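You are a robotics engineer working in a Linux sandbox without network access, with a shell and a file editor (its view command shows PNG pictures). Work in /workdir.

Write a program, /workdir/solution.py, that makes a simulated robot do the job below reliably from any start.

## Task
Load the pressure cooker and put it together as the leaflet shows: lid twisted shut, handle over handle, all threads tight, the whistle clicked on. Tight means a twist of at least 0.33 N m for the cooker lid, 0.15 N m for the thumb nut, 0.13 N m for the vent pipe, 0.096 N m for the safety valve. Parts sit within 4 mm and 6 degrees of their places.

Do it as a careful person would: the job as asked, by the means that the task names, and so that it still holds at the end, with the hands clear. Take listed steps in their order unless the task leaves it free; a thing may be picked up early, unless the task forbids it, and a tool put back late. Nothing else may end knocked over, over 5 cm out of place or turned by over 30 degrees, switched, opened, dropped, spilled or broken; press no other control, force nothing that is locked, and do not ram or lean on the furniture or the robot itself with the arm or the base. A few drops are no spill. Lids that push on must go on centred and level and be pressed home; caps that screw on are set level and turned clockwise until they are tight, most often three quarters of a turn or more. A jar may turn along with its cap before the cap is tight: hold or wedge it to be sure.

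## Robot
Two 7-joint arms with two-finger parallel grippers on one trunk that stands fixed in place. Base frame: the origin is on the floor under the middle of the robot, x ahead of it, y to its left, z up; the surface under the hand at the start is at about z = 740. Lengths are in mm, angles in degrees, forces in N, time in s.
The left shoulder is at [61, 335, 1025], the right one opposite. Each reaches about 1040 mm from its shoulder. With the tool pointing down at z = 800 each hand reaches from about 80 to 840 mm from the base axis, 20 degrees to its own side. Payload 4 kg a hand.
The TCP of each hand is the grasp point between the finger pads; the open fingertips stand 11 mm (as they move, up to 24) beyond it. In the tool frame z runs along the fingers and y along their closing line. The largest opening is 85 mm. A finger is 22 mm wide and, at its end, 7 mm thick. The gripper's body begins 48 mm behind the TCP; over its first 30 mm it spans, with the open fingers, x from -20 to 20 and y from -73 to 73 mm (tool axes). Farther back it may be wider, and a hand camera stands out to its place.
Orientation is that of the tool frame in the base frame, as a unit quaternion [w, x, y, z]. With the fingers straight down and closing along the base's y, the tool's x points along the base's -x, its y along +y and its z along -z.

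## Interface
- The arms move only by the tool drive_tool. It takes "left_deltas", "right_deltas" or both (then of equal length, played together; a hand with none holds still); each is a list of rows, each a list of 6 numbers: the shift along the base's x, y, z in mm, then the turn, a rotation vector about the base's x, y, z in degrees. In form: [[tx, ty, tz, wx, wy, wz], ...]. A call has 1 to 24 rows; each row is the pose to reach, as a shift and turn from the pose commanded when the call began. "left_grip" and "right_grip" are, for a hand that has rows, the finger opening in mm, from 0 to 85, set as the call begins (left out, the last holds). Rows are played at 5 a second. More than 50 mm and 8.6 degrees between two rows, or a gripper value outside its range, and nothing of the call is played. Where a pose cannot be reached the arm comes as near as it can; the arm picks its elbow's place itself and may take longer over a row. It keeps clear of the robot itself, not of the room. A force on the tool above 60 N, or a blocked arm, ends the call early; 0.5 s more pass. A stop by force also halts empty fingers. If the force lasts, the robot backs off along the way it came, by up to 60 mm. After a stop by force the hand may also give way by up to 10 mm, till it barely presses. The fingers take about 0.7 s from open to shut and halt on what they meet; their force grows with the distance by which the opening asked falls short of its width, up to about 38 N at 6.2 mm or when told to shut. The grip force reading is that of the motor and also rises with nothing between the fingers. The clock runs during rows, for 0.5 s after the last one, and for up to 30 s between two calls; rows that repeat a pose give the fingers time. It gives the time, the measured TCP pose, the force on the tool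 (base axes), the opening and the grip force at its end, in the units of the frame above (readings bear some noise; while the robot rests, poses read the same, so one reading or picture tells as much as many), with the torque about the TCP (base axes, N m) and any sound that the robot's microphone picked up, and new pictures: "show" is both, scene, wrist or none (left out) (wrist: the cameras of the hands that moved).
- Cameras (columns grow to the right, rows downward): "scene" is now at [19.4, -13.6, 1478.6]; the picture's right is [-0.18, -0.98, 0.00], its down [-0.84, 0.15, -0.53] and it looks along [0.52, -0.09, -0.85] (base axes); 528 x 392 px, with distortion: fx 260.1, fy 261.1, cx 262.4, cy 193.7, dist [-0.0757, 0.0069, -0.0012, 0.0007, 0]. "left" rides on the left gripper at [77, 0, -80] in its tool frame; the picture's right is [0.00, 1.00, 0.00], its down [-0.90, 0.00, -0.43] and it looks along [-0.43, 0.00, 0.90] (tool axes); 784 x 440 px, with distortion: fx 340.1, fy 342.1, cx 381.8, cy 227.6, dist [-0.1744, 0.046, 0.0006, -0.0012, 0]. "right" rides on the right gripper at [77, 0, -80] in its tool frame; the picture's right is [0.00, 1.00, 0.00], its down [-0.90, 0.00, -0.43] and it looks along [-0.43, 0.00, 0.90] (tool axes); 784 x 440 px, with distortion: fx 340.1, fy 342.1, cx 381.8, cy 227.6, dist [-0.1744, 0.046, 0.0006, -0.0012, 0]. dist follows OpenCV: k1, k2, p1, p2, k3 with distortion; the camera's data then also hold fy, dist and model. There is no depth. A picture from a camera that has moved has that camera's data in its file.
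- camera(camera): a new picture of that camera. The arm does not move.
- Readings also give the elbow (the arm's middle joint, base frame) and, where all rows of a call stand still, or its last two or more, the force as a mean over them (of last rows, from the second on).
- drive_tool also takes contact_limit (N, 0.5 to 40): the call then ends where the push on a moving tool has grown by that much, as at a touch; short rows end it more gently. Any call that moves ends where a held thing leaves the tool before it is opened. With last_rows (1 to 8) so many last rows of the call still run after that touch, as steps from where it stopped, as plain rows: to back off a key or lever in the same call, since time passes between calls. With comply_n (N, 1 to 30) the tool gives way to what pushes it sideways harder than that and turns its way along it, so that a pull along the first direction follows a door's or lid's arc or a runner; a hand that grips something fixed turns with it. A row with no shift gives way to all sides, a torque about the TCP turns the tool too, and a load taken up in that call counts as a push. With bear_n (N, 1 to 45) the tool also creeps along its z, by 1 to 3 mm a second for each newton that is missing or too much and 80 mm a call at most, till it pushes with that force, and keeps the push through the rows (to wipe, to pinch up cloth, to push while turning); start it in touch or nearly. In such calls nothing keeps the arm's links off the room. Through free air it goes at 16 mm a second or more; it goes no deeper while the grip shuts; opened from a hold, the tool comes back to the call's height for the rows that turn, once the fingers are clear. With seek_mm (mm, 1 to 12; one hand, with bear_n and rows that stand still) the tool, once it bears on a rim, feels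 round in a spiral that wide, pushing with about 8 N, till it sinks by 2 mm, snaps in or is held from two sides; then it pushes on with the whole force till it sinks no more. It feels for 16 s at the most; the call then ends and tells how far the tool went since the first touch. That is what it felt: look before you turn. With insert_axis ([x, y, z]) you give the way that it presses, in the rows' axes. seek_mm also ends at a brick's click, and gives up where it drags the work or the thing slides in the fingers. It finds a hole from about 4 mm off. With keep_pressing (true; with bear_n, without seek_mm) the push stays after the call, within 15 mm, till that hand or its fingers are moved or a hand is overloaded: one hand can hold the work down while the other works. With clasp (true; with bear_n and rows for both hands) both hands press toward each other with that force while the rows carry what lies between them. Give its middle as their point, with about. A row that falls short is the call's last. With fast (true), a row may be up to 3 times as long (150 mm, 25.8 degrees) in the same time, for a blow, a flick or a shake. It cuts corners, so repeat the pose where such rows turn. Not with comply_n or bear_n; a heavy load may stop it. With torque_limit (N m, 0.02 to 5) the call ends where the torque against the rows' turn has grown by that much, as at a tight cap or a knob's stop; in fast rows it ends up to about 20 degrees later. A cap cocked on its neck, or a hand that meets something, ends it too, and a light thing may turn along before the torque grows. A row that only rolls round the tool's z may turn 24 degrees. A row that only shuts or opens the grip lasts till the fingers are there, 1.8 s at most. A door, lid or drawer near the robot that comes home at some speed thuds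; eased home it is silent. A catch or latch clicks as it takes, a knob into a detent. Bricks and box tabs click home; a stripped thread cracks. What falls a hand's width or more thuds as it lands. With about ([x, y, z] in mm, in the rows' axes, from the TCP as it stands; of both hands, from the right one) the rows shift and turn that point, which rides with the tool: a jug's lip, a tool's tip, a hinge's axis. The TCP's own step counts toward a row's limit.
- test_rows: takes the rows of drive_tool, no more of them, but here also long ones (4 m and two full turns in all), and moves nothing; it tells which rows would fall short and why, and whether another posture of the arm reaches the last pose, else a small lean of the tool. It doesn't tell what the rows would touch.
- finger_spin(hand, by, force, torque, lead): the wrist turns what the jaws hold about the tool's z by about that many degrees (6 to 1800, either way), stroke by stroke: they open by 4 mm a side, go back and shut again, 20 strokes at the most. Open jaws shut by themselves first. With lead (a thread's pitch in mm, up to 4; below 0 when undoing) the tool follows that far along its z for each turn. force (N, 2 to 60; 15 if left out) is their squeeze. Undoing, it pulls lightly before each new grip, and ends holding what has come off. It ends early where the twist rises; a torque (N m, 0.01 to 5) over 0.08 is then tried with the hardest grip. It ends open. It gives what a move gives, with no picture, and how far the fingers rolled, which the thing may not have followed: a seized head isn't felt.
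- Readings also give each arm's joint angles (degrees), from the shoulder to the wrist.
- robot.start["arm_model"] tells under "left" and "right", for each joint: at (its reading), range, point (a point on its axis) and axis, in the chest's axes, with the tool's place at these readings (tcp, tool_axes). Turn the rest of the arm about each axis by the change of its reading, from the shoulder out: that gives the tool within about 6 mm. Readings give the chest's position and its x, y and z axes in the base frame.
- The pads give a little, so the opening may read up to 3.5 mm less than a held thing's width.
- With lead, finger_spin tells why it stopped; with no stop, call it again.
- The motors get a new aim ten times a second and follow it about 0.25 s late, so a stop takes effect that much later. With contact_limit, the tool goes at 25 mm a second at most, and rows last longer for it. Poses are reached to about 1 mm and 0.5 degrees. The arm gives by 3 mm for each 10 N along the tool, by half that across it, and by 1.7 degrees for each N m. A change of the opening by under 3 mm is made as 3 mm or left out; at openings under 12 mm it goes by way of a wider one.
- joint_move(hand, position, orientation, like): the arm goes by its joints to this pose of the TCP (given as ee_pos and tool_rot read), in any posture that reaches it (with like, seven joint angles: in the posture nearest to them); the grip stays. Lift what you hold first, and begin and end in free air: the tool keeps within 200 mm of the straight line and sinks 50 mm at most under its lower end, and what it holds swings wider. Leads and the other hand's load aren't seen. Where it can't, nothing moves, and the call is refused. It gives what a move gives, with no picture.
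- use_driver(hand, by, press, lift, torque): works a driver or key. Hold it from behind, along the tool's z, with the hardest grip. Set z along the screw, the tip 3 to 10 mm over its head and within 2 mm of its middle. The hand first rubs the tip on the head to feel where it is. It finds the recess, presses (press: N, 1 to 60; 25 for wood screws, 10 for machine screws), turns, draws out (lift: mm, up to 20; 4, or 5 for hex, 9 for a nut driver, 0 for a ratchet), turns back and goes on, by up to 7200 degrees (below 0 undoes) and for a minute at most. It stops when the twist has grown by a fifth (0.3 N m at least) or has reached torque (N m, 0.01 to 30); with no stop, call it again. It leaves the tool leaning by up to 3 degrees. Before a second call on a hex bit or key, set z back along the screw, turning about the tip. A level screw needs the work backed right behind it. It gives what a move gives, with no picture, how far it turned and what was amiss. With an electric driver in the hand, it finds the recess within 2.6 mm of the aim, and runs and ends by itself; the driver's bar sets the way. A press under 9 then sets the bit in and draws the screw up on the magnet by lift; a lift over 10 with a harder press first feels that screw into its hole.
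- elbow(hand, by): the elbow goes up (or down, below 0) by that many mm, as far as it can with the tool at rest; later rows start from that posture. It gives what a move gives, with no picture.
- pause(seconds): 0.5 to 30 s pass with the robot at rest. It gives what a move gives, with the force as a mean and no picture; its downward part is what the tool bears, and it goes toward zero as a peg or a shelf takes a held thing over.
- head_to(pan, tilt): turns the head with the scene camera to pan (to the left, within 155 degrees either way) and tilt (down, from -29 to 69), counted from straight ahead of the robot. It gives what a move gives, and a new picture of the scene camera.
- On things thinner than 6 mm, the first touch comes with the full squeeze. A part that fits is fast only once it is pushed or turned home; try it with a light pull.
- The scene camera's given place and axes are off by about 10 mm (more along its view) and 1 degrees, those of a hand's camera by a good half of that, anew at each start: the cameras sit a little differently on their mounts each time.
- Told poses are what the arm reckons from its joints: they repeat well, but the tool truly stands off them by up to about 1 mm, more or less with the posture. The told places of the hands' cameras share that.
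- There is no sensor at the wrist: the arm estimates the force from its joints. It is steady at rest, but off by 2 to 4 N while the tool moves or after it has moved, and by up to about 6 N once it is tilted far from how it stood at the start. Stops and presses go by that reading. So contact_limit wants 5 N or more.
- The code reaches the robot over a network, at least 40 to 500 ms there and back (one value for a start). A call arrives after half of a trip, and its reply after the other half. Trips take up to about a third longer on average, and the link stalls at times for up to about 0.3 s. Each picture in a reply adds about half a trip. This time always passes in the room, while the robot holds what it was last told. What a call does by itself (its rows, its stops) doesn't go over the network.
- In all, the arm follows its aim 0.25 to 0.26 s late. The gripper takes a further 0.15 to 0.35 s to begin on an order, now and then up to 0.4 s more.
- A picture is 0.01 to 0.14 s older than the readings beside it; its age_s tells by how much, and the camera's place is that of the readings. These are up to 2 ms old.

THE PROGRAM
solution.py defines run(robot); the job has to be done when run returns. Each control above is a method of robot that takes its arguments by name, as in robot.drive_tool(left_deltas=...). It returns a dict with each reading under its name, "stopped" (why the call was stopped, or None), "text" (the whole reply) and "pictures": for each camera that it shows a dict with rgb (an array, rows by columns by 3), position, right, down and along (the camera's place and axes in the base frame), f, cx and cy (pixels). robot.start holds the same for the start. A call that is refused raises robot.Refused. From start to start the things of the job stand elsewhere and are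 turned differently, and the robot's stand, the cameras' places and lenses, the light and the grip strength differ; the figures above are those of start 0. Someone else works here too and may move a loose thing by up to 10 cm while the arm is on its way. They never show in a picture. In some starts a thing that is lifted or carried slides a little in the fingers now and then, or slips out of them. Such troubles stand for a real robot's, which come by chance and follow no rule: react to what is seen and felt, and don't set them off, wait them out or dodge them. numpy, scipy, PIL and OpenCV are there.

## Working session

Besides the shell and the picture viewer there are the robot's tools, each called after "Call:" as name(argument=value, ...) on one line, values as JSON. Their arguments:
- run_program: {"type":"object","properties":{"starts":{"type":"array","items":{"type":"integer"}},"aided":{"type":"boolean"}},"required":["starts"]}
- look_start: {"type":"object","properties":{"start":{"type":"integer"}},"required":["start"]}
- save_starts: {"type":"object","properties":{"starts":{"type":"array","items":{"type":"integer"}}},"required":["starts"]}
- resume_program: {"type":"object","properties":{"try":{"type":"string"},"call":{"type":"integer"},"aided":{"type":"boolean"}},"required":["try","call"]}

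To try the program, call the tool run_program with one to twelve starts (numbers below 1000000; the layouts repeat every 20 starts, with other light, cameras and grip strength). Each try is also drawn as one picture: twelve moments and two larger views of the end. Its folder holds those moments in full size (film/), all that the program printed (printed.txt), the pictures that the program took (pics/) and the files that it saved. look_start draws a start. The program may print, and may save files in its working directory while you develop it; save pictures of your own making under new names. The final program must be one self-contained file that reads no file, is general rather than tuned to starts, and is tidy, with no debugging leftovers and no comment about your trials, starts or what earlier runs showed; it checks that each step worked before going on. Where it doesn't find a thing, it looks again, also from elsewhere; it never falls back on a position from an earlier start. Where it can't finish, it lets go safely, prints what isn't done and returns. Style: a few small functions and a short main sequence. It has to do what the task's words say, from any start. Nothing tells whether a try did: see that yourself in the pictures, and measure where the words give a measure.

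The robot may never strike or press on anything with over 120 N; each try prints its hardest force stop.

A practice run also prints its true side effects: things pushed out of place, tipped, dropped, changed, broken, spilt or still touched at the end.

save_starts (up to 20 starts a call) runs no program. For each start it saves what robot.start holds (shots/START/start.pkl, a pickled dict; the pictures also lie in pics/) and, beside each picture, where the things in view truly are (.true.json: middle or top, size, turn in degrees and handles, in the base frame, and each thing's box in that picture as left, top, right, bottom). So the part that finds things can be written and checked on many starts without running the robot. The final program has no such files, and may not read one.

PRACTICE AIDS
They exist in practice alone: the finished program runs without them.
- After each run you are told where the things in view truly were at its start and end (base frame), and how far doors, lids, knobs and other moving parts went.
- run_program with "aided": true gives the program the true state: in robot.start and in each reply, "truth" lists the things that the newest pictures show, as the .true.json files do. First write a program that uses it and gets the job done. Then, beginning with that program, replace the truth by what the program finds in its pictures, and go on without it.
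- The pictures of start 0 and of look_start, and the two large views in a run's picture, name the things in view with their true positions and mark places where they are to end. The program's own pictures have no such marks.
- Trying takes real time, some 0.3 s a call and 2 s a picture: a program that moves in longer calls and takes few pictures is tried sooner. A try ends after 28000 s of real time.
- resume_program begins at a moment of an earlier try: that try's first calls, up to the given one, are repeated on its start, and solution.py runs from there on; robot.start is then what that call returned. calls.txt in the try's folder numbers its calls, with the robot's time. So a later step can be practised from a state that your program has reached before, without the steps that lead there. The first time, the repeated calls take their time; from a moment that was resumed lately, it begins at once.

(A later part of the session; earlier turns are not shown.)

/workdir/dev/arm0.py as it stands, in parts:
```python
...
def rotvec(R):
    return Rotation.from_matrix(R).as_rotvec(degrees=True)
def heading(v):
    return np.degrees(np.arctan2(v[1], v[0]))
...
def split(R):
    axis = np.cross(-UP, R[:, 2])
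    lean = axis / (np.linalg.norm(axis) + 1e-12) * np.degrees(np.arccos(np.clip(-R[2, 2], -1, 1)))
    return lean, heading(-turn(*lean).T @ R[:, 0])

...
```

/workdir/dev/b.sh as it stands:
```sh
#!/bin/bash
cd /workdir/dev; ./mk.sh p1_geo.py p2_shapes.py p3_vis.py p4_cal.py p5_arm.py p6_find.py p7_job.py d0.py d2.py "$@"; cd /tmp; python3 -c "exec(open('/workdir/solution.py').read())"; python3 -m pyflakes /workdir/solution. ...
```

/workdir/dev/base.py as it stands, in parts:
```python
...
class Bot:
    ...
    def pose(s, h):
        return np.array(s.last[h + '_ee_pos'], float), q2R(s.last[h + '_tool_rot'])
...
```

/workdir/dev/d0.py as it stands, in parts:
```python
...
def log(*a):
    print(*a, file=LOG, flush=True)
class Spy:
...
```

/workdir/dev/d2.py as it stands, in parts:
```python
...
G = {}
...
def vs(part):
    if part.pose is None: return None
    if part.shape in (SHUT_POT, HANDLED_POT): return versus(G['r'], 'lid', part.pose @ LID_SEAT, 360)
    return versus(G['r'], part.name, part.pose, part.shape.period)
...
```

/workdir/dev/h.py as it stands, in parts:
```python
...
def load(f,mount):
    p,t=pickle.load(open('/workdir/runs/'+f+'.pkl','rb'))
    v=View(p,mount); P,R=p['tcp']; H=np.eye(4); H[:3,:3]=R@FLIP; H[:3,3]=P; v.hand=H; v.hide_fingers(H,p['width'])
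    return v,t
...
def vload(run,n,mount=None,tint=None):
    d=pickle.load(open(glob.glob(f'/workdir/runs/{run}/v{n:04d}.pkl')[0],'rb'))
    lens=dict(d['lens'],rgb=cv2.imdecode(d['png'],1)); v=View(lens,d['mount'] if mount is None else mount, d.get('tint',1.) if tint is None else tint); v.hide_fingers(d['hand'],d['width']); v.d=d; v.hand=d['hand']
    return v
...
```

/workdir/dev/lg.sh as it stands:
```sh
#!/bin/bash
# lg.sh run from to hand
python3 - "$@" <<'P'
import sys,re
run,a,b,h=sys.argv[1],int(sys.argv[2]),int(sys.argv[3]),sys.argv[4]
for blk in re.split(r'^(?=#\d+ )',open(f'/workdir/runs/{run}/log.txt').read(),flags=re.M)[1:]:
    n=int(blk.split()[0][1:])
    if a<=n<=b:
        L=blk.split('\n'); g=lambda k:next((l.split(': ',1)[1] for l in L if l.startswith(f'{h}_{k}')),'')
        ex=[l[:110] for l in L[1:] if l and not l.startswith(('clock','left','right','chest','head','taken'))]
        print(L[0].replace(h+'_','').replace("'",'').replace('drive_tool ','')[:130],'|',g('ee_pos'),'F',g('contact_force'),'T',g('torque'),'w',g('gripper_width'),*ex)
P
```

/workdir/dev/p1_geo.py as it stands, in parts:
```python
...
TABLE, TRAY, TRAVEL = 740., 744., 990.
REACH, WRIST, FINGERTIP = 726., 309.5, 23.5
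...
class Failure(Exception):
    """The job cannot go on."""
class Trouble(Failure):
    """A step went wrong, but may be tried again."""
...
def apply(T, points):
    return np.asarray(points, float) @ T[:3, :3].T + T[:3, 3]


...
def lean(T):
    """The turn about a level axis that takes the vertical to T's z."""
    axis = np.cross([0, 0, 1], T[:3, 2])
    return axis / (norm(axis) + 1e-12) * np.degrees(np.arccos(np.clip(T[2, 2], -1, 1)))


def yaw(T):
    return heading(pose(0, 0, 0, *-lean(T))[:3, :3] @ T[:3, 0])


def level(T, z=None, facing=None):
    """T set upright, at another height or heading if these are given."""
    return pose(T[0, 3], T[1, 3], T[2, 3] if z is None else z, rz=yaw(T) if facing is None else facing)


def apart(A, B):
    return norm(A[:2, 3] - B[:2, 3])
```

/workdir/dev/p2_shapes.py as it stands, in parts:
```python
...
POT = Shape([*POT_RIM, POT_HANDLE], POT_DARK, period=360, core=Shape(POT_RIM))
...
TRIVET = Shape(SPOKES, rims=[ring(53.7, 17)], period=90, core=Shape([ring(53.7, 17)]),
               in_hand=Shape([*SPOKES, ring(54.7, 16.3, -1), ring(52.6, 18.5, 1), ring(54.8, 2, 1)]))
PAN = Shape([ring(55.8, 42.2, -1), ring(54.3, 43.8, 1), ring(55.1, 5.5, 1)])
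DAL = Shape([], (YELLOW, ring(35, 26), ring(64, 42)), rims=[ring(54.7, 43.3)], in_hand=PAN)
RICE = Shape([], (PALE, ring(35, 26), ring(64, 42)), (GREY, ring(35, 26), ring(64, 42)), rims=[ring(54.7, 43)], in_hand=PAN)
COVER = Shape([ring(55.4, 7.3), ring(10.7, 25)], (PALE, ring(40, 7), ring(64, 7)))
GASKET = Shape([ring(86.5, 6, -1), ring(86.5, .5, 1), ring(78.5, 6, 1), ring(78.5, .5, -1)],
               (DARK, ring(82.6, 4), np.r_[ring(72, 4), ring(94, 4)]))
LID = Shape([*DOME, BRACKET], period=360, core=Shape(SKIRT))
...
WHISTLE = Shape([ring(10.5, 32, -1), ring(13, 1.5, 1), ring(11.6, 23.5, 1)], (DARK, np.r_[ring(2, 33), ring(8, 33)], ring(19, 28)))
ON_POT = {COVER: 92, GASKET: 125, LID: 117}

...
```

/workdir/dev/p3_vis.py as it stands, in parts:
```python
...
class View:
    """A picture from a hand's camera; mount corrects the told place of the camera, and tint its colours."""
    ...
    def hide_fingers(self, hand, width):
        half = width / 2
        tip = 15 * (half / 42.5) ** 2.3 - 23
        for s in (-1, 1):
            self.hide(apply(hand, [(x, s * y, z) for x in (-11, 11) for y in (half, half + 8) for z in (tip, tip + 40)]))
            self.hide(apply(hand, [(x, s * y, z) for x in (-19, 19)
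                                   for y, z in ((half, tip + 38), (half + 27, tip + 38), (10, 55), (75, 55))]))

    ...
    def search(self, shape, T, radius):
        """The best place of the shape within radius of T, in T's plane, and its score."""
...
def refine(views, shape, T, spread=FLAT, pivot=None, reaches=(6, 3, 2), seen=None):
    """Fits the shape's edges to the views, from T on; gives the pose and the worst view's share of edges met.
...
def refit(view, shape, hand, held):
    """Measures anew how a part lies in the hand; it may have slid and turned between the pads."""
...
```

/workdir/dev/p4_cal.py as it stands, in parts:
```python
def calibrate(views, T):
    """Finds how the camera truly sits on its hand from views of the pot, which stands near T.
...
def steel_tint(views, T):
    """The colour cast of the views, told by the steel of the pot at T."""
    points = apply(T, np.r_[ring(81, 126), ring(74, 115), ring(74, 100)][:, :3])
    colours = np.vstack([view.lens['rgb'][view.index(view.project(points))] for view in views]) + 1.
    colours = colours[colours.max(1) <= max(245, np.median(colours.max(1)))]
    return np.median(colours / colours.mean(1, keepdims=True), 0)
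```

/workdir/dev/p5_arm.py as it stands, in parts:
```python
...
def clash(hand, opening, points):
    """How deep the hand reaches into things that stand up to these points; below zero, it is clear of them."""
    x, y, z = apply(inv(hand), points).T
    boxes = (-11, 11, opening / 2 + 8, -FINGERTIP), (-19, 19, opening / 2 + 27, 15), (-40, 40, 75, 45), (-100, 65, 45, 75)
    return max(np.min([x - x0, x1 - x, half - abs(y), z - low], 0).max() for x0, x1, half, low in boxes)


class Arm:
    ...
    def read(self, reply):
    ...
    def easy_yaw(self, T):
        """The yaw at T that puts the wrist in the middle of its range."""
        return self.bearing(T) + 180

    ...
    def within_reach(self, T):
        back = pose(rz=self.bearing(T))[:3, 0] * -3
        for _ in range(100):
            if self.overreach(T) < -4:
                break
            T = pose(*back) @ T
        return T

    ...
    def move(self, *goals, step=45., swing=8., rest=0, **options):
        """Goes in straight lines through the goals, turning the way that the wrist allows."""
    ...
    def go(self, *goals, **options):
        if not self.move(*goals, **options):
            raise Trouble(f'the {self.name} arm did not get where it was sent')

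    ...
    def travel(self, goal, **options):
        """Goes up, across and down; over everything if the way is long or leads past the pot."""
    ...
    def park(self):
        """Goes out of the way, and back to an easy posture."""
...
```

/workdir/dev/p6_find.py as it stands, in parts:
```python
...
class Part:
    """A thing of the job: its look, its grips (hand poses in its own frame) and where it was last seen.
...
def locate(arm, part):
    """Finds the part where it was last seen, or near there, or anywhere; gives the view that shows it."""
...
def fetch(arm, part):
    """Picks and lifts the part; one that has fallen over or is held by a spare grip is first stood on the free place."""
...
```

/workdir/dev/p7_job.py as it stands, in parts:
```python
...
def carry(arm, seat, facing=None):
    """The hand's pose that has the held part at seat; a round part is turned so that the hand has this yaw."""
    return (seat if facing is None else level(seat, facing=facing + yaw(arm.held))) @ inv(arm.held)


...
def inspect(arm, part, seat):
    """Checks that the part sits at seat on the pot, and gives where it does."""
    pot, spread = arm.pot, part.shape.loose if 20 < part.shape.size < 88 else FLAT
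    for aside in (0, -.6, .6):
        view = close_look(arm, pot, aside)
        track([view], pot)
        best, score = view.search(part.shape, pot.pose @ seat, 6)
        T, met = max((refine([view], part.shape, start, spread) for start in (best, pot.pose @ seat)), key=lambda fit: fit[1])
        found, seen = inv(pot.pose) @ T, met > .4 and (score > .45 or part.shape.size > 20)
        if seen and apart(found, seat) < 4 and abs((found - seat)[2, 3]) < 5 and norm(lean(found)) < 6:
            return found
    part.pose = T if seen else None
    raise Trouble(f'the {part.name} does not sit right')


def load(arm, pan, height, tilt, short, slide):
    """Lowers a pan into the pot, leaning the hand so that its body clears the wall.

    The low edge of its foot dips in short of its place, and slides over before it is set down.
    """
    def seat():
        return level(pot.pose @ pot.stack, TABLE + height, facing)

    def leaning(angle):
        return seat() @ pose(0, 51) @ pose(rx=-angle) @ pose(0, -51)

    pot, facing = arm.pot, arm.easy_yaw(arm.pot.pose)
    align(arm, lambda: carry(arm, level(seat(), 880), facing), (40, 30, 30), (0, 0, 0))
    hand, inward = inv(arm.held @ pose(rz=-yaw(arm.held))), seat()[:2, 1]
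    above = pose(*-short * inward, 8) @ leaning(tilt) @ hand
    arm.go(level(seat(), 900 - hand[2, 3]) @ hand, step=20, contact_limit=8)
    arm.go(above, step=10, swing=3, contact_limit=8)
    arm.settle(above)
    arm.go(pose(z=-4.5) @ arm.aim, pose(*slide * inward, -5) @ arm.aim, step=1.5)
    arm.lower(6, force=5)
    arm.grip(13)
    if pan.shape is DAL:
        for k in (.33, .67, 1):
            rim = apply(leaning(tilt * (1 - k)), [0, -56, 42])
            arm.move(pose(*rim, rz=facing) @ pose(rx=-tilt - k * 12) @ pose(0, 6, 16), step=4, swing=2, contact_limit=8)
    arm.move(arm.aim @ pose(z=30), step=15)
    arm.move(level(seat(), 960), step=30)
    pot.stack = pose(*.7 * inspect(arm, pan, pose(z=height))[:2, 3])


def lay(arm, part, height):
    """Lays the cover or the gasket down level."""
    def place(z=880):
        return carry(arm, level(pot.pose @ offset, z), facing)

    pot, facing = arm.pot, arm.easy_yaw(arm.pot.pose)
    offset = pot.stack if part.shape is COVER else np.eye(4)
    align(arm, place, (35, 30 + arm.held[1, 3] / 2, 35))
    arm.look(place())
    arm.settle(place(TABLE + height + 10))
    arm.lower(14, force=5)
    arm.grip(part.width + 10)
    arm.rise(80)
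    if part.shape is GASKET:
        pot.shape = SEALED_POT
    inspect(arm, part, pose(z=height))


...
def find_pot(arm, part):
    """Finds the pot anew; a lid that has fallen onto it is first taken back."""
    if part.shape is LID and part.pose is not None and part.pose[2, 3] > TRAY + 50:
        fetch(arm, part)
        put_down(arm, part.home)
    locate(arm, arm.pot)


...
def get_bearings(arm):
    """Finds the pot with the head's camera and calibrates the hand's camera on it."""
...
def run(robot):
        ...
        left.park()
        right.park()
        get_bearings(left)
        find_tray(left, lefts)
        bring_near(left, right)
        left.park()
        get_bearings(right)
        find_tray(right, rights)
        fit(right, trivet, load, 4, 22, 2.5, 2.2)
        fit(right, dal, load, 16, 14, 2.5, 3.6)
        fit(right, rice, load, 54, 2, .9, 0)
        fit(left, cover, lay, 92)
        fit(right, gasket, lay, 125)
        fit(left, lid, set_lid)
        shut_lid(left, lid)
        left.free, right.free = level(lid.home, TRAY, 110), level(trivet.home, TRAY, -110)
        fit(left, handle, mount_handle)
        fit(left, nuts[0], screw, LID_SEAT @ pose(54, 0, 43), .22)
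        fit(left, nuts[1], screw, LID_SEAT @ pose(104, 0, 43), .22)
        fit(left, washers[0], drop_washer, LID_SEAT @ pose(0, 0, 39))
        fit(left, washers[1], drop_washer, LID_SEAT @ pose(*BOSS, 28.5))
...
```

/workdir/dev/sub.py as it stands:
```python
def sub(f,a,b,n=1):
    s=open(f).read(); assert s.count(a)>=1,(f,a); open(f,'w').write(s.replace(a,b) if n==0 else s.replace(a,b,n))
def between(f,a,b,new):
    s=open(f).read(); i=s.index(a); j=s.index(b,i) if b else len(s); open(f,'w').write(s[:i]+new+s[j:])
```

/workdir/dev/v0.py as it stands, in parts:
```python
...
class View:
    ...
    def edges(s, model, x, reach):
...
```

Call:
run_program(starts=[1013,3451], aided=true)

```text
start 1013: the program ran to its end; ended at 192 s after 122 calls; force stops 0; side effects: none; picture: runs/061_start1013/film.png
truly, at the start (base frame, mm): pressure cooker middle [523.0, 11.0, 805.0], turned -100.0 degrees; ring trivet middle [437.0, -203.0, 752.0], turned -86.0 degrees; dal pan middle [598.0, -220.0, 765.0], turned -86.0 degrees; rice pan middle [453.0, -361.0, 765.0], turned -86.0 degrees; pan cover middle [440.0, 298.0, 757.0], turned -88.0 degrees; gasket middle [598.0, -220.0, 755.0], turned -86.0 degrees; lid handle middle [594.0, 265.0, 758.0], turned -88.0 degrees; fibre washer middle [402.0, 500.0, 753.0], turned -88.0 degrees; fibre washer middle [404.0, 448.0, 753.0], turned -88.0 degrees; cooker lid middle [590.0, 417.0, 770.0], turned -178.0 degrees; thumb nut middle [455.0, 499.0, 750.0], turned -88.0 degrees; thumb nut middle [457.0, 447.0, 750.0], turned -88.0 degrees; vent pipe middle [660.0, -374.0, 760.0], turned -86.0 degrees; safety valve middle [431.0, 387.0, 752.0], turned -71.0 degrees; whistle weight middle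 [585.0, -379.0, 761.0], turned -86.0 degrees; cooker pans tray middle [538.0, -277.0, 746.0], turned -86.0 degrees
truly, at the end (base frame, mm): pressure cooker middle [523.0, 11.0, 805.0], turned -100.0 degrees; rice pan middle [470.0, 19.0, 815.0], turned -45.0 degrees; pan cover middle [440.0, 298.0, 757.0], turned -88.0 degrees; gasket middle [598.0, -220.0, 755.0], turned -86.0 degrees; lid handle middle [594.0, 265.0, 758.0], turned -88.0 degrees; fibre washer middle [402.0, 500.0, 753.0], turned -88.0 degrees; fibre washer middle [404.0, 448.0, 753.0], turned -88.0 degrees; cooker lid middle [590.0, 417.0, 770.0], turned -178.0 degrees; thumb nut middle [455.0, 499.0, 750.0], turned -88.0 degrees; thumb nut middle [457.0, 447.0, 750.0], turned -88.0 degrees; vent pipe middle [660.0, -374.0, 760.0], turned -86.0 degrees; safety valve middle [431.0, 387.0, 752.0], turned -71.0 degrees; whistle weight middle [585.0, -379.0, 761.0], turned -86.0 degrees; cooker lid tray middle [530.0, 383.0, 746.0], turned -88.0 degrees; cooker pans tray middle [538.0, -277.0, 746.0], turned -86.0 degrees
Stopped, as practice ends here. Not done: cover, lid, washer, washer, thumb nut, thumb nut, safety valve, handle, gasket, whistle, vent pipe

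start 3451: the program ran to its end; ended at 228 s after 150 calls; force stops 0; side effects: none; picture: runs/061_start3451/film.png
truly, at the start (base frame, mm): pressure cooker middle [588.0, -120.0, 805.0], turned -93.0 degrees; ring trivet middle [448.0, -358.0, 752.0], turned -87.0 degrees; dal pan middle [609.0, -378.0, 765.0], turned -87.0 degrees; rice pan middle [461.0, -516.0, 765.0], turned -87.0 degrees; pan cover middle [453.0, 165.0, 757.0], turned -88.0 degrees; gasket middle [609.0, -378.0, 755.0], turned -87.0 degrees; lid handle middle [671.0, 105.0, 758.0], turned -92.0 degrees; fibre washer middle [415.0, 367.0, 753.0], turned -88.0 degrees; fibre washer middle [417.0, 315.0, 753.0], turned -88.0 degrees; cooker lid middle [603.0, 284.0, 770.0], turned -178.0 degrees; thumb nut middle [468.0, 366.0, 750.0], turned -88.0 degrees; thumb nut middle [470.0, 314.0, 750.0], turned -88.0 degrees; vent pipe middle [667.0, -534.0, 760.0], turned -87.0 degrees; safety valve middle [466.0, 255.0, 752.0], turned 135.0 degrees; whistle weight middle [592.0, -537.0, 761.0], turned -87.0 degrees; cooker lid tray middle [544.0, 250.0, 746.0], turned -88.0 degrees
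truly, at the end (base frame, mm): pressure cooker middle [475.0, -128.0, 805.0], turned -96.0 degrees; rice pan middle [423.0, -124.0, 815.0], turned -41.0 degrees; pan cover middle [453.0, 165.0, 757.0], turned -88.0 degrees; gasket middle [609.0, -378.0, 755.0], turned -87.0 degrees; lid handle middle [671.0, 105.0, 758.0], turned -92.0 degrees; fibre washer middle [415.0, 367.0, 753.0], turned -88.0 degrees; fibre washer middle [417.0, 315.0, 753.0], turned -88.0 degrees; cooker lid middle [603.0, 284.0, 770.0], turned -178.0 degrees; thumb nut middle [468.0, 366.0, 750.0], turned -88.0 degrees; thumb nut middle [470.0, 314.0, 750.0], turned -88.0 degrees; vent pipe middle [667.0, -534.0, 760.0], turned -87.0 degrees; safety valve middle [466.0, 255.0, 752.0], turned 135.0 degrees; whistle weight middle [592.0, -537.0, 761.0], turned -87.0 degrees; cooker pans tray middle [548.0, -434.0, 746.0], turned -87.0 degrees; cooker lid tray middle [544.0, 250.0, 746.0], turned -88.0 degrees
the fingers met something at the pot
Stopped, as practice ends here. Not done: cover, lid, washer, washer, thumb nut, thumb nut, safety valve, handle, gasket, whistle, vent pipe
```

```bash
cd /workdir/dev; cat ../runs/061_start1013/dev.txt; ./lg.sh 061_start1013 76 87 right | cut -c 1-260; cat ../runs/060_start1013/pics/094_right.json; ls ../runs/060_start1013/pics/*.png | xargs -n1 basename | head -30 | tr '\n' ' '; grep -n "fingers met" -B6 -A8 ../runs/061_start3451/dev.txt | cut -c 1-200
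```

```text
cal left [ 1.9 -1.7  3.6] [-0.06, -0.1, 0.11] [469.6 20.3 740.0] y-9.7 t0.0 err [-0.7  0.1  0. ] 0.3
cal right [-4.8 -0.7  4.4] [0.47, -0.08, 0.48] [469.3 21.5 740.0] y-9.7 t0.0 err [-1.   1.2  0. ] 0.3
== trivet #37 t71
  measure [39, 41] [436.9 -201.7 744.0] y3.8 t0.0 err [-0.1  1.3 -0. ] -0.2 met 1.00 0.95
  picked #46 w 3.5 held [-0.0 53.5 -29.9] y-135.0 t0.0 yaw 139 j7 -48
  #49 held [-0.0 52.8 -31.4] y-135.4 t0.3 | [459.2 -27.1 908.8] y85.7 t0.3 err [-0.8  0.9 -0.2] -0.3
  track [49] [468.8 21.8 740.0] y-10.1 t0.0 err [-1.5  1.5  0. ] -0.1 met 0.69
  #51 held [-0.5 52.4 -31.4] y-135.7 t0.7 | [469.0 22.2 880.3] y85.5 t0.3 err [-1.   1.2 -0.7] -0.5
  track [49, 51] [469.5 21.9 740.0] y-10.1 t0.0 err [-0.8  1.6  0. ] -0.1 met 0.60 0.63
  lower #58 False [471.9 19.7 761.6] y85.5 t21.7 [-2.  -1.2  1.4]
  track [63] [469.3 21.6 740.0] y-9.8 t0.0 err [-1.   1.3  0. ] 0.2 met 1.00
  inspect [0.6 -0.7 0.8] y5.8 t1.4 | [469.8 20.8 744.8] y-4.0 t1.4 err [-0.2  0.8  0.8] -0.0
== dal pan #63 t110
  measure [65, 67] [598.0 -218.1 744.0] y0.0 t0.0 err [0.  1.9 0. ] met 1.00 0.98
  picked #72 w 4.1 held [0.0 53.5 -54.4] y165.0 t0.0 yaw -165 j7 2
  #75 held [0.7 53.1 -53.8] y164.7 t0.4 | [458.2 -28.3 910.5] y25.9 t0.5 err [-0.8  0.7  0.5] tt1
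  track [75] [468.9 21.8 740.0] y-10.0 t0.0 err [-1.5  1.5  0. ] -0.0 met 0.71
  #77 held [0.2 53.2 -53.6] y164.9 t0.2 | [469.1 21.3 880.1] y26.0 t0.3 err [-0.9  1.3  1.1] tt1
  track [75, 77] [469.3 21.8 740.0] y-10.1 t0.0 err [-1.   1.6  0. ] -0.1 met 0.94 0.74
  lower #84 True [469.3 20.2 769.6] y25.8 t14.0 [-1.2 -0.5 -0.8]
  track [92] [469.4 21.2 740.0] y-9.8 t0.0 err [-1.   0.9  0. ] 0.2 met 1.00
  inspect [0.4 -1.5 0.4] y0.0 t0.4 | [469.5 19.7 756.4] y-9.8 t0.4 err [-0.5  1.7  0.4]
== rice pan #92 t151
  measure [94, 96] [453.1 -359.1 744.0] y0.0 t0.0 err [0.1 1.9 0. ] met 1.00 0.89
  picked #101 w 4.3 held [0.0 53.5 -54.1] y-180.0 t0.0 yaw -180 j7 2
  #104 held [0.9 52.9 -53.6] y179.8 t1.3 | [459.6 -29.6 909.8] y41.3 t1.2 err [-0.4  1.4  0.8] tt1
  track [104] [469.2 21.2 740.0] y-10.1 t0.0 err [-1.2  0.9  0. ] -0.1 met 0.72
  #106 held [0.8 52.7 -53.5] y179.9 t1.3 | [470.7 19.8 879.4] y41.1 t0.2 err [-0.3  0.8  0.4] tt1
  track [104, 106] [469.4 21.3 740.0] y-10.1 t0.0 err [-0.9  1.   0. ] -0.1 met 0.75 0.78
  lower #113 True [469.2 20.2 797.0] y41.1 t1.9 [ 0.4 -1.2 -1.8]
  track [118] [469.1 21.4 740.1] y-9.9 t0.0 err [-1.2  1.1  0.1] 0.1 met 1.00
  inspect [0.4 -1.0 -0.3] y0.0 t0.9 | [469.3 20.4 793.7] y-9.9 t0.9 err [-0.7  1.4 -0.3]
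clock 191.9
#76 {deltas: ([10.7, 49.0, -30.3, 0.4, -0.0, -0.0], 5)} | [434.2, 61.0, 934.0] F [-1.0, -1.4, 0.6] T [0.28, -0.08, -0.2] w 4.1
#77 camera {camera: right} |  F  T  w 
#78 {contact_limit: 8, deltas: ([0.0, -0.1, -34.1, -0.2, 0.1, 0.0], 2)} | [434.8, 61.0, 899.8] F [-0.7, 0.9, -0.7] T [-0.08, 0.08, 0.0] w 4.1
#79 {contact_limit: 8, deltas: ([8.9, -10.2, -58.7, 10.5, 9.2, -0.0], 7)} | [444.0, 51.1, 840.9] F [-0.3, -1.5, -0.8] T [0.23, 0.18, -0.02] w 4.1
#80 {deltas: ([0.0, 0.0, 0.0, 0.0, 0.0, 0.0], 2)} | [444.1, 51.0, 841.3] F [-0.5, -1.5, -0.7] T [0.24, 0.19, -0.02] w 4.1
#81 {deltas: ([-0.4, 0.1, -0.0, -0.0, -0.0, -0.0], 1)} | [444.0, 51.0, 841.2] F [-0.4, -1.5, -0.7] T [0.22, 0.2, -0.02] w 4.1
#82 {deltas: ([-0.3, 0.1, 0.1, -0.0, -0.0, 0.0], 1)} | [442.7, 51.3, 840.3] F [-1.2, -0.8, -0.6] T [0.21, -0.1, -0.17] w 4.1
#83 {deltas: ([2.4, -2.7, -5.0, -0.0, -0.0, -0.0], 6)} | [445.0, 49.1, 836.3] F [0.1, -2.7, -1.7] T [0.47, 0.1, -0.04] w 4.1
#84 {contact_limit: 5, deltas: ([0.0, 0.0, -6.0, -0.0, -0.0, 0.0], 3)} | [444.0, 49.2, 834.5] F [-1.2, -0.5, -0.8] T [0.25, -0.03, 0.07] w 4.1 stopped in row 3 (right hand): the force on the tool changed by as much as was asked; the commanded pose now l
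#85 {deltas: ([0.0, 0.0, 0.0, -0.0, -0.0, 0.0], 1), grip: 13.0} | [445.2, 48.4, 833.4] F [-1.3, 0.2, 1.7] T [-0.13, -0.09, -0.1] w 12.7
#86 {contact_limit: 8, deltas: ([1.2, 0.0, -6.3, 2.7, 2.7, 0.2], 2)} | [446.7, 49.0, 828.6] F [-2.0, 0.7, 1.9] T [-0.08, -0.1, -0.27] w 12.7
#87 {contact_limit: 8, deltas: ([-2.4, 2.7, -9.2, 3.1, 2.7, -0.0], 3)} | [444.0, 50.7, 818.5] F [0.3, -0.8, 6.6] T [-0.12, -0.05, -0.15] w 12.7
{"position": [476.3, 119.8, 1027.0], "right": [0.6493, -0.746, 0.1477], "down": [-0.7338, -0.5635, 0.3794], "along": [-0.1997, -0.3548, -0.9134], "f": 340.1, "cx": 381.8, "cy": 227.6, "fy": 342.1, "dist": [-0.1744, 0.046, 0.0006, -0.0012, 0], "model": "radial", "age_s": 0.088}000_left.png 000_right.png 000_scene.png 004_scene.png 006_left.png 009_left.png 011_left.png 014_left.png 016_left.png 019_left.png 022_left.png 025_left.png 028_scene.png 030_right.png 033_right.png 035_right.png 038_right.png 040_right.png 042_right.png 046_right.png 048_right.png 051_right.png 053_right.png 061_right.png 063_right.png 077_right.png 080_right.png 082_right.png 091_right.png 094_right.png 1-cal left [  3.8   1.8 -11.2] [-0.17, -0.2, 0.57] [534.9 -117.5 740.0] y-2.6 t0.0 err [ 0.4 -0.3  0. ] 0.4
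2-  locate 22 [535.0 -117.4 740.0] y-2.5 t0.0 err [ 0.4 -0.2  0. ] 0.5 met 0.98
3-  measure [22, 24] [535.0 -117.6 740.0] y-2.5 t0.0 err [ 0.4 -0.4  0. ] 0.5 met 0.98 0.90
4:  !pick #28: the fingers met something at the pot
5-  spot 32 pot 15 None
6-  spot 32 pot 140 [446.5 -147.4 740.0] y-6.3 t0.0 err [-0.3  1.   0. ]
7-  locate 34 [446.9 -147.4 740.0] y-6.2 t0.0 err [0.1 1.  0. ] -0.2 met 0.99
8-  locate 36 [447.0 -147.3 740.0] y-6.3 t0.0 err [0.2 1.1 0. ] -0.3 met 0.99
9-  measure [36, 38] [446.9 -147.4 740.0] y-6.3 t0.0 err [0.1 1.  0. ] -0.3 met 0.98 0.92
10-  picked #42 w 12.5 held [0.0 -81.0 -141.4] y-50.8 t0.0 yaw 44 j7 74
11-  locate 47 [422.4 -121.7 740.0] y-6.2 t0.0 err [0.6 0.7 0. ] -0.2 met 0.99
12-cal right [-2.1 -2.6 19. ] [-0.14, 0.77, 0.93] [420.6 -121.1 740.0] y-6.3 t0.0 err [-1.2  1.3  0. ] -0.3xargs: basename: terminated by signal 13
```

```bash
cd /workdir/dev; cat > off.py <<'EOF'
exec(open('/workdir/dev/h.py').read())
import json
def pic(run, n):
    f = glob.glob(f'/workdir/runs/{run}/pics/{n:03d}_*.png')[0]
    d = json.load(open(f[:-3] + 'json')); d['rgb'] = cv2.imread(f)[..., ::-1].copy(); return d
_d = pickle.load(open('/workdir/runs/061_start1013/v0077.pkl', 'rb'))
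_v = vload('061_start1013', 77); CAM = inv(_d['hand']) @ _v.told
def oview(run, n, mount=np.eye(4), tint=1., width=85):
    v = View(pic(run, n), mount, tint); v.hand = v.told @ inv(CAM); v.hide_fingers(v.hand, width); return v
def fmt(T): return '[%.1f %.1f %.1f] y%.1f t%.1f' % (*T[:3, 3], yaw(T), norm(lean(T)))
EOF
cat > o1.py <<'EOF'
exec(open('off.py').read())
run = '060_start1013'
views = [oview(run, n) for n in (30, 33, 35, 38, 40, 42)]
mount, P, met = calibrate(views, pose(470, 20, 740, rz=-10)); tint = steel_tint(views, P); print(mount[:3, 3], rotvec(mount[:3, :3]), fmt(P), met)
pickle.dump((mount, tint, P), open('cal1013.pkl', 'wb'))
TR = 5, 5, .02, .02, .02, 1
def insp(n, shape, z):
    v = oview(run, n, mount, tint); Q = refine([v], POT, P, TR, reaches=(10, 5, 3, 2))[0]
    seat = Q @ pose(z=z); best, score = v.search(shape, seat, 6)
    for s in (best, seat):
        T, met = refine([v], shape, s, shape.loose); print(n, fmt(Q), fmt(T), 'rel', (T - seat)[:3, 3], lean(T), '%.2f' % met)
insp(77, TRIVET, 4)
held = pose(0, 53.5, -54.4)
for n in (91, 94):
    v = oview(run, n, mount, tint, 4.1); held = refit(v, PAN, v.hand, held); print(n, fmt(v.hand), 'held', fmt(held), lean(held), fmt(v.hand @ held), v.met(PAN, v.hand @ held))
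for n in (110, 112, 115): insp(n, DAL, 16)
EOF
python3 o1.py
```

```text
[-4.6 -0.7  4.5] [ 0.5 -0.1  0.4] [469.3 21.5 740.9] y-9.6 t0.0 0.919431279620853
77 [468.9 21.7 740.9] y-9.7 t0.0 [469.1 20.8 745.3] y-4.1 t0.9 rel [ 0.1 -0.9  0.4] [-0.9  0.   0. ] 0.88
77 [468.9 21.7 740.9] y-9.7 t0.0 [469.0 20.8 745.3] y-4.2 t0.8 rel [ 0.1 -0.9  0.4] [-0.8  0.3  0. ] 0.89
91 [422.3 12.7 964.0] y-138.7 t0.4 held [0.5 47.1 -70.3] y0.3 t9.1 [-8.6 -2.9  0. ] [452.7 -22.8 893.4] y-138.4 t9.4 0.696969696969697
94 [429.3 62.3 942.9] y-138.8 t8.9 held [-0.3 45.9 -68.8] y0.3 t9.3 [-9.3 -0.6  0. ] [468.5 22.9 881.6] y-138.3 t2.5 0.96875
110 [468.9 21.8 740.9] y-9.7 t0.0 [463.9 26.6 757.2] y-9.7 t4.2 rel [-5.   4.8  0.3] [ 3.3  2.5 -0. ] 1.00
110 [468.9 21.8 740.9] y-9.7 t0.0 [464.1 26.6 757.1] y-9.7 t4.0 rel [-4.9  4.8  0.2] [ 3.3  2.3 -0. ] 1.00
112 [468.8 21.8 740.9] y-9.7 t0.0 [463.0 27.0 759.1] y-9.7 t5.3 rel [-5.8  5.2  2.1] [ 3.6  3.9 -0. ] 0.93
112 [468.8 21.8 740.9] y-9.7 t0.0 [463.1 26.9 759.1] y-9.7 t5.1 rel [-5.7  5.1  2.1] [ 3.5  3.8 -0. ] 0.93
115 [469.2 21.8 740.9] y-9.7 t0.0 [464.2 27.2 757.2] y-9.7 t5.3 rel [-5.   5.4  0.3] [ 4.3  3.1 -0. ] 0.94
115 [469.2 21.8 740.9] y-9.7 t0.0 [464.2 27.1 757.1] y-9.7 t5.1 rel [-5.   5.2  0.1] [ 4.1  3.  -0. ] 0.94
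```

```bash
cd /workdir/dev; cat > s1.py <<'EOF'
import re, glob, numpy as np, collections
rows = []; cnt = collections.Counter(); tr = collections.Counter(); nrun = 0
for f in sorted(glob.glob('/workdir/runs/0[2-6]*_start*/dev.txt')):
    run = f.split('/')[-2]
    if int(run[:3]) < 26: continue
    txt = open(f).read()
    if '== trivet' not in txt: continue
    nrun += 1
    for blk in re.split(r'^(?===)', txt, flags=re.M)[1:]:
        name = blk.split(' #')[0][3:]
        for m in re.finditer(r'^  !\w+ #\d+: (.*)', blk, flags=re.M): tr[m.group(1)] += 0
        if name not in ('trivet', 'dal pan', 'rice pan', 'cover', 'gasket'): continue
        cnt[name] += 1
        for att in re.split(r'^(?=  picked)', blk, flags=re.M)[1:]:
            H = [(np.array(m.group(1).split(), float), float(m.group(2))) for m in re.finditer(r'held \[([^\]]*)\] y\S+ t(\S+)', att)]
            ins = re.search(r'inspect (\[.*?t\S+)', att); bad = re.search(r'!(\w+) #\d+: (.*)', att)
            if len(H) > 1 and (abs(H[-1][0][2] - H[0][0][2]) > 4 or H[-1][1] > 4 or not ins):
                print(run[:3], run[9:], name, 'slide', np.round(H[-1][0] - H[0][0], 1), 'tilt', H[-1][1], '->', ins.group(1) if ins else bad.group(2) if bad else 'slipped?')
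print(nrun, cnt)
EOF
python3 s1.py; cd ../runs; cat 0[3-6]*_start*/printed.txt | grep -v "^Stopped" | sort | uniq -c | sort -rn | head -50
```

```text
026 51 trivet slide [-0.2 -2.2 -6.2] tilt 1.1 -> [0.5 -0.1 -0.8] y-8.6 t1.6
026 51 rice pan slide [ 0.2 -2.1 -5.5] tilt 3.2 -> [0.5 -0.2 -1.8] y-0.0 t0.4
027 62 trivet slide [-0.5 -0.7 -6.9] tilt 1.1 -> [-0.5 -0.9 1.0] y-16.5 t1.4
027 63 rice pan slide [-2.6 -4.6 -3.1] tilt 3.8 -> the rice pan does not sit right
028 66 trivet slide [ 1.4  0.6 -3.4] tilt 4.2 -> [0.8 -0.3 -0.2] y9.7 t1.3
034 65 trivet slide [ 1.1 -0.3 -4.5] tilt 1.9 -> [0.9 -0.6 -0.9] y-2.7 t1.0
041 71 rice pan slide [ 0.1 -1.2 -4.1] tilt 1.6 -> [2.4 -1.8 -1.4] y-0.0 t0.4
041 74 trivet slide [  0.   -1.  -10.3] tilt 1.6 -> [1.1 0.0 0.1] y6.7 t1.7
041 81 trivet slide [0.9 0.9 0.9] tilt 4.2 -> [0.3 -1.0 0.1] y-9.7 t0.9
043 143 trivet slide [ 2.7  0.  -4.8] tilt 4.0 -> [1.0 -0.7 -0.4] y-11.2 t1.3
043 159 cover slide [-0.4 -0.2  0.7] tilt 2.0 -> the cover does not sit right
043 159 cover slide [ 0.  -0.3  0. ] tilt 7.4 -> [-1.7 1.2 3.3] y-0.0 t3.6
044 165 trivet slide [-1.  -1.2 -5.4] tilt 0.9 -> [0.6 -0.9 0.0] y-3.4 t1.1
046 182 dal pan slide [-0.3 -2.6 -5.9] tilt 2.7 -> [1.1 -0.4 -0.7] y-0.0 t0.8
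049 211 trivet slide [ 1.9  0.2 -3. ] tilt 4.7 -> [-0.2 0.7 0.3] y-14.2 t1.0
049 219 rice pan slide [ 0.7 -1.6 -5.2] tilt 1.6 -> [0.8 -0.2 -0.8] y0.0 t1.4
050 217 dal pan slide [1.  3.7 3.4] tilt 12.7 -> [2.3 -1.2 -0.5] y0.0 t0.2
050 238 trivet slide [ -0.6  -2.  -10.3] tilt 3.7 -> [1.0 -0.5 0.2] y-18.8 t1.0
056 253 trivet slide [ 0.1 -0.3 -6.5] tilt 1.1 -> [0.7 0.1 0.7] y5.6 t0.7
056 264 rice pan slide [ 1.4 -1.1 -5.1] tilt 1.0 -> [1.1 -0.9 -1.7] y0.0 t0.6
056 286 trivet slide [ 0.5  0.  -5.3] tilt 2.9 -> [1.0 0.3 0.2] y8.6 t1.4
132 Counter({'trivet': 132, 'dal pan': 132, 'rice pan': 132, 'cover': 98, 'gasket': 98})
     37 dropped
     27 the left arm did not get where it was sent
     17 the fingers met something at the washer
     12 the vent pipe is not to be seen
     11 the thumb nut is not where it was
     10 the right arm did not get where it was sent
      8 the washer lay against the tray's rim
      7 the washer is not to be seen
      7 the trivet is not to be seen
      7 the safety valve was not gripped
      7 the safety valve slipped from the fingers
      7 the pot is not to be seen
      7 the lid is not to be seen
      7 the handle is not to be seen
      6 the vent pipe was not gripped
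      6 the vent pipe is not where it was
      6 the handle lay against the tray's rim
      5 the dal pan is not to be seen
      4 the thumb nut was not gripped
      4 the thumb nut slipped from the fingers
      4 the lid slipped from the fingers
      3 the whistle slipped from the fingers
      3 the trivet slipped from the fingers
      2 the washer slipped from the fingers
      2 the washer could not be put in place
      2 the vent pipe slipped from the fingers
      2 the thumb nut is not to be seen
      2 the thumb nut does not go onto its stud
      2 the safety valve is not where it was
      2 the rice pan was not gripped
      2 the handle slipped from the fingers
      2 the fingers met something at the rice pan
      2 the dal pan slipped from the fingers
      2 the cover was not gripped
      2 slipped
      2 rel 45.725046234430195
      1 w 28.8 [446.5 93.3 909.8] y-101.2 t0.3 [ 0.8  1.7 -0.3]
      1 w 28.8 [446.4 93.2 909.5] y-101.1 t0.1 [ 0.7  1.7 -0.2]
      1 the washer was not gripped
      1 the washer does not go onto its stud
      1 the trivet is not where it was
      1 the thumb nut has come off
      1 the pot was not gripped
      1 the handle was not gripped
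      1 the handle does not sit right
      1 the fingers met something at the trivet
      1 the fingers met something at the thumb nut
      1 the fingers met something at the pot
      1 the fingers met something at the cover
      1 the dal pan does not sit right
```

```bash
cd /workdir/dev; cat > prac_depth.py <<'EOF'

def run(robot):
    G['r'] = robot = Spy(robot)
    pot = Part('pot', POT, 30, 12, [], TABLE)
    left, right = Arm(robot, 'left', pot, []), Arm(robot, 'right', pot, [])
    left.other, right.other = right, left
    left.park(); right.park()
    get_bearings(right)
    arm = right
    for r in (54, 42, 28):
        locate(arm, pot)
        for th in (12, 18, 24, 30):
            def at(z): return level(pot.pose, TABLE + z, arm.easy_yaw(pot.pose)) @ pose(-r) @ pose(ry=th) @ pose(11, 0, FINGERTIP)
            arm.travel(at(150), grip=0)
            arm.move(at(60), step=15, contact_limit=6) and arm.move(at(14), step=3, contact_limit=5)
            print(r, th, 'edge z %.1f' % (apply(arm.pose, [-11, 0, -FINGERTIP])[2] - TABLE), arm.force, 'clash %.1f' % clash(arm.pose, 0, apply(pot.pose, POT.edges[:, :3])))
            arm.move(at(150))
    locate(arm, pot)
EOF
./b.sh prac_depth.py
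```

```text
(no output)
```

Call:
run_program(starts=[13], aided=true)

```text
start 13: the program ran to its end; ended at 168 s after 72 calls; force stops 0; side effects: none; picture: runs/062_start13/film.png
truly, at the start (base frame, mm): pressure cooker middle [523.0, 11.0, 805.0], turned -100.0 degrees; ring trivet middle [437.0, -203.0, 752.0], turned -86.0 degrees; dal pan middle [598.0, -220.0, 765.0], turned -86.0 degrees; rice pan middle [453.0, -361.0, 765.0], turned -86.0 degrees; pan cover middle [440.0, 298.0, 757.0], turned -88.0 degrees; gasket middle [598.0, -220.0, 755.0], turned -86.0 degrees; lid handle middle [594.0, 265.0, 758.0], turned -88.0 degrees; fibre washer middle [402.0, 500.0, 753.0], turned -88.0 degrees; fibre washer middle [404.0, 448.0, 753.0], turned -88.0 degrees; cooker lid middle [590.0, 417.0, 770.0], turned -178.0 degrees; thumb nut middle [455.0, 499.0, 750.0], turned -88.0 degrees; thumb nut middle [457.0, 447.0, 750.0], turned -88.0 degrees; vent pipe middle [660.0, -374.0, 760.0], turned -86.0 degrees; safety valve middle [431.0, 387.0, 752.0], turned -71.0 degrees; whistle weight middle [585.0, -379.0, 761.0], turned -86.0 degrees; cooker lid tray middle [530.0, 383.0, 746.0], turned -88.0 degrees
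truly, at the end (base frame, mm): pressure cooker middle [520.0, 10.0, 805.0], turned -99.0 degrees; ring trivet middle [437.0, -203.0, 752.0], turned -86.0 degrees; dal pan middle [598.0, -220.0, 765.0], turned -86.0 degrees; rice pan middle [453.0, -361.0, 765.0], turned -86.0 degrees; pan cover middle [440.0, 298.0, 757.0], turned -88.0 degrees; gasket middle [598.0, -220.0, 755.0], turned -86.0 degrees; lid handle middle [594.0, 265.0, 758.0], turned -88.0 degrees; fibre washer middle [402.0, 500.0, 753.0], turned -88.0 degrees; fibre washer middle [404.0, 448.0, 753.0], turned -88.0 degrees; cooker lid middle [590.0, 417.0, 770.0], turned -178.0 degrees; thumb nut middle [455.0, 499.0, 750.0], turned -88.0 degrees; thumb nut middle [457.0, 447.0, 750.0], turned -88.0 degrees; vent pipe middle [660.0, -374.0, 760.0], turned -86.0 degrees; safety valve middle [431.0, 387.0, 752.0], turned -71.0 degrees; whistle weight middle [585.0, -379.0, 761.0], turned -86.0 degrees; cooker lid tray middle [530.0, 383.0, 746.0], turned -88.0 degrees
54 12 edge z 14.2 [ 0.2 -0.3  0.1] clash 14.0
54 18 edge z 14.1 [-2.1  1.6  0.6] clash 8.9
54 24 edge z 14.2 [ 0.2  1.1 -0.4] clash 11.0
54 30 edge z 15.4 [-2.6 -1.2  8.7] clash 23.6
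42 12 edge z 14.1 [-0.1  1.9  0.7] clash 9.9
42 18 edge z 14.0 [1.4 2.2 1.1] clash 10.4
42 24 edge z 22.2 [0.3 2.4 2.7] clash 16.1
42 30 edge z 55.5 [0.3 2.8 0.2] clash 15.4
28 12 edge z 14.6 [-1.5  0.6  0.7] clash 10.2
28 18 edge z 16.5 [1.9 2.5 3. ] clash 15.4
28 24 edge z 59.2 [-1.   2.   1.9] clash 13.9
28 30 edge z 67.7 [-0.9 -0.5  2.1] clash 16.0
```

```bash
cd /workdir/dev; mkdir -p bak060; cp p[1-7]_*.py bak060/; cat > z12.py <<'EOF'
from sub import sub, between
sub('p2_shapes.py', "ON_POT = {COVER: 92, GASKET: 125, LID: 117}", "ON_POT = {TRIVET: 4, DAL: 16, RICE: 54, COVER: 92, GASKET: 125, LID: 117}")
sub('p7_job.py', "best, score = view.search(part.shape, pot.pose @ seat, 6)", "best, score = view.search(part.shape, pot.pose @ seat, 22 if aside and part.shape in ON_POT else 6)")
sub('p7_job.py', '''def load(arm, pan, height, tilt, short, slide):
''', '''def centre(arm, pan):
    """Checks a pan that lies in the pot; if it is off the middle, the shut fingertips draw it over by the inside of its rim."""
    def fingertips(out, up=0):
        return middle @ pose(-out, 0, pan.shape.top - 5 + up, ry=12) @ pose(11, 0, FINGERTIP)

    pot, seat = arm.pot, pose(z=ON_POT[pan.shape])
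    try:
        pot.stack = pose(*.7 * inspect(arm, pan, seat)[:2, 3])
    except Trouble:
        if pan.pose is not None:
            middle = pot.pose @ pot.stack @ seat
            middle, start = level(middle, facing=heading((pan.pose - middle)[:2, 3])), 47 - apart(pan.pose, middle)
            arm.travel(arm.within_reach(fingertips(start, 140)), grip=0)
            arm.go(fingertips(start, 15), fingertips(start), step=10, contact_limit=6)
            arm.move(fingertips(pan.shape.size), step=2, contact_limit=8)
            arm.move(fingertips(45), arm.within_reach(fingertips(45, 140)), step=25)
        raise


def load(arm, pan, tilt, short, slide):
''')
sub('p7_job.py', "return level(pot.pose @ pot.stack, TABLE + height, facing)", "return level(pot.pose @ pot.stack, TABLE + ON_POT[pan.shape], facing)")
sub('p7_job.py', '''    hand, inward = inv(arm.held @ pose(rz=-yaw(arm.held))), seat()[:2, 1]
''', '''    if arm.held[2, 3] + pan.grips[0][2, 3] < -8 or norm(lean(arm.held)) > 6:
        raise Trouble(f'the {pan.name} has slid in the fingers')
    hand, inward = inv(arm.held @ pose(rz=-yaw(arm.held))), seat()[:2, 1]
''')
sub('p7_job.py', "    pot.stack = pose(*.7 * inspect(arm, pan, pose(z=height))[:2, 3])\n", "    centre(arm, pan)\n")
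sub('p7_job.py', "def lay(arm, part, height):", "def lay(arm, part):")
sub('p7_job.py', """    pot, facing = arm.pot, arm.easy_yaw(arm.pot.pose)
    offset =""", """    pot, facing, height = arm.pot, arm.easy_yaw(arm.pot.pose), ON_POT[part.shape]
    offset =""")
sub('p7_job.py', """            fetch(arm, part)
            step(arm, part, *details)
""", """            if step is load and part.pose is not None and apart(part.pose, arm.pot.pose) < 90:
                centre(arm, part)
            else:
                fetch(arm, part)
                step(arm, part, *details)
""")
sub('p7_job.py', "load, 4, 22,", "load, 22,"); sub('p7_job.py', "load, 16, 14,", "load, 14,"); sub('p7_job.py', "load, 54, 2,", "load, 2,")
sub('p7_job.py', "lay, 92)", "lay)"); sub('p7_job.py', "lay, 125)", "lay)")
EOF
PYTHONPATH=. python3 z12.py; cat > prac_off.py <<'EOF'

_fit2, _load, _centre = fit, load, centre
RNG = {}
def load(arm, pan, *a):
    rng = RNG.setdefault('r', np.random.default_rng(int(np.asarray(arm.robot.start['pictures']['scene']['rgb']).sum())))
    if pan.name in RNG: return _load(arm, pan, *a)
    RNG[pan.name] = 1
    ang, d = rng.uniform(0, 2 * np.pi), rng.uniform(5, 9)
    if pan.shape is TRIVET:
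        facing = arm.easy_yaw(arm.pot.pose); d = rng.uniform(3, 16)
        log('inject drop', d, np.degrees(ang))
        arm.travel(carry(arm, pose(d * np.cos(ang), d * np.sin(ang)) @ level(arm.pot.pose, 875), facing))
        arm.move(arm.aim, grip=20)
        arm.move(arm.aim)
    log('inject', d, np.degrees(ang))
    RNG['stack'] = arm.pot.stack
    arm.pot.stack = pose(d * np.cos(ang), d * np.sin(ang)) @ arm.pot.stack
    try: _load(arm, pan, *a)
    finally:
        if 'stack' in RNG: arm.pot.stack = RNG.pop('stack')
def centre(arm, pan):
    if 'stack' in RNG: arm.pot.stack = RNG.pop('stack')
    try: _centre(arm, pan)
    except Trouble:
        log('  centre: was', None if pan.pose is None else (pan.pose - arm.pot.pose)[:3, 3], vs(pan)); raise
def fit(arm, part, *a):
    if part.name == 'gasket': raise Failure('practice ends here')
    _fit2(arm, part, *a)
EOF
./b.sh prac_off.py
```

```text
(no output)
```

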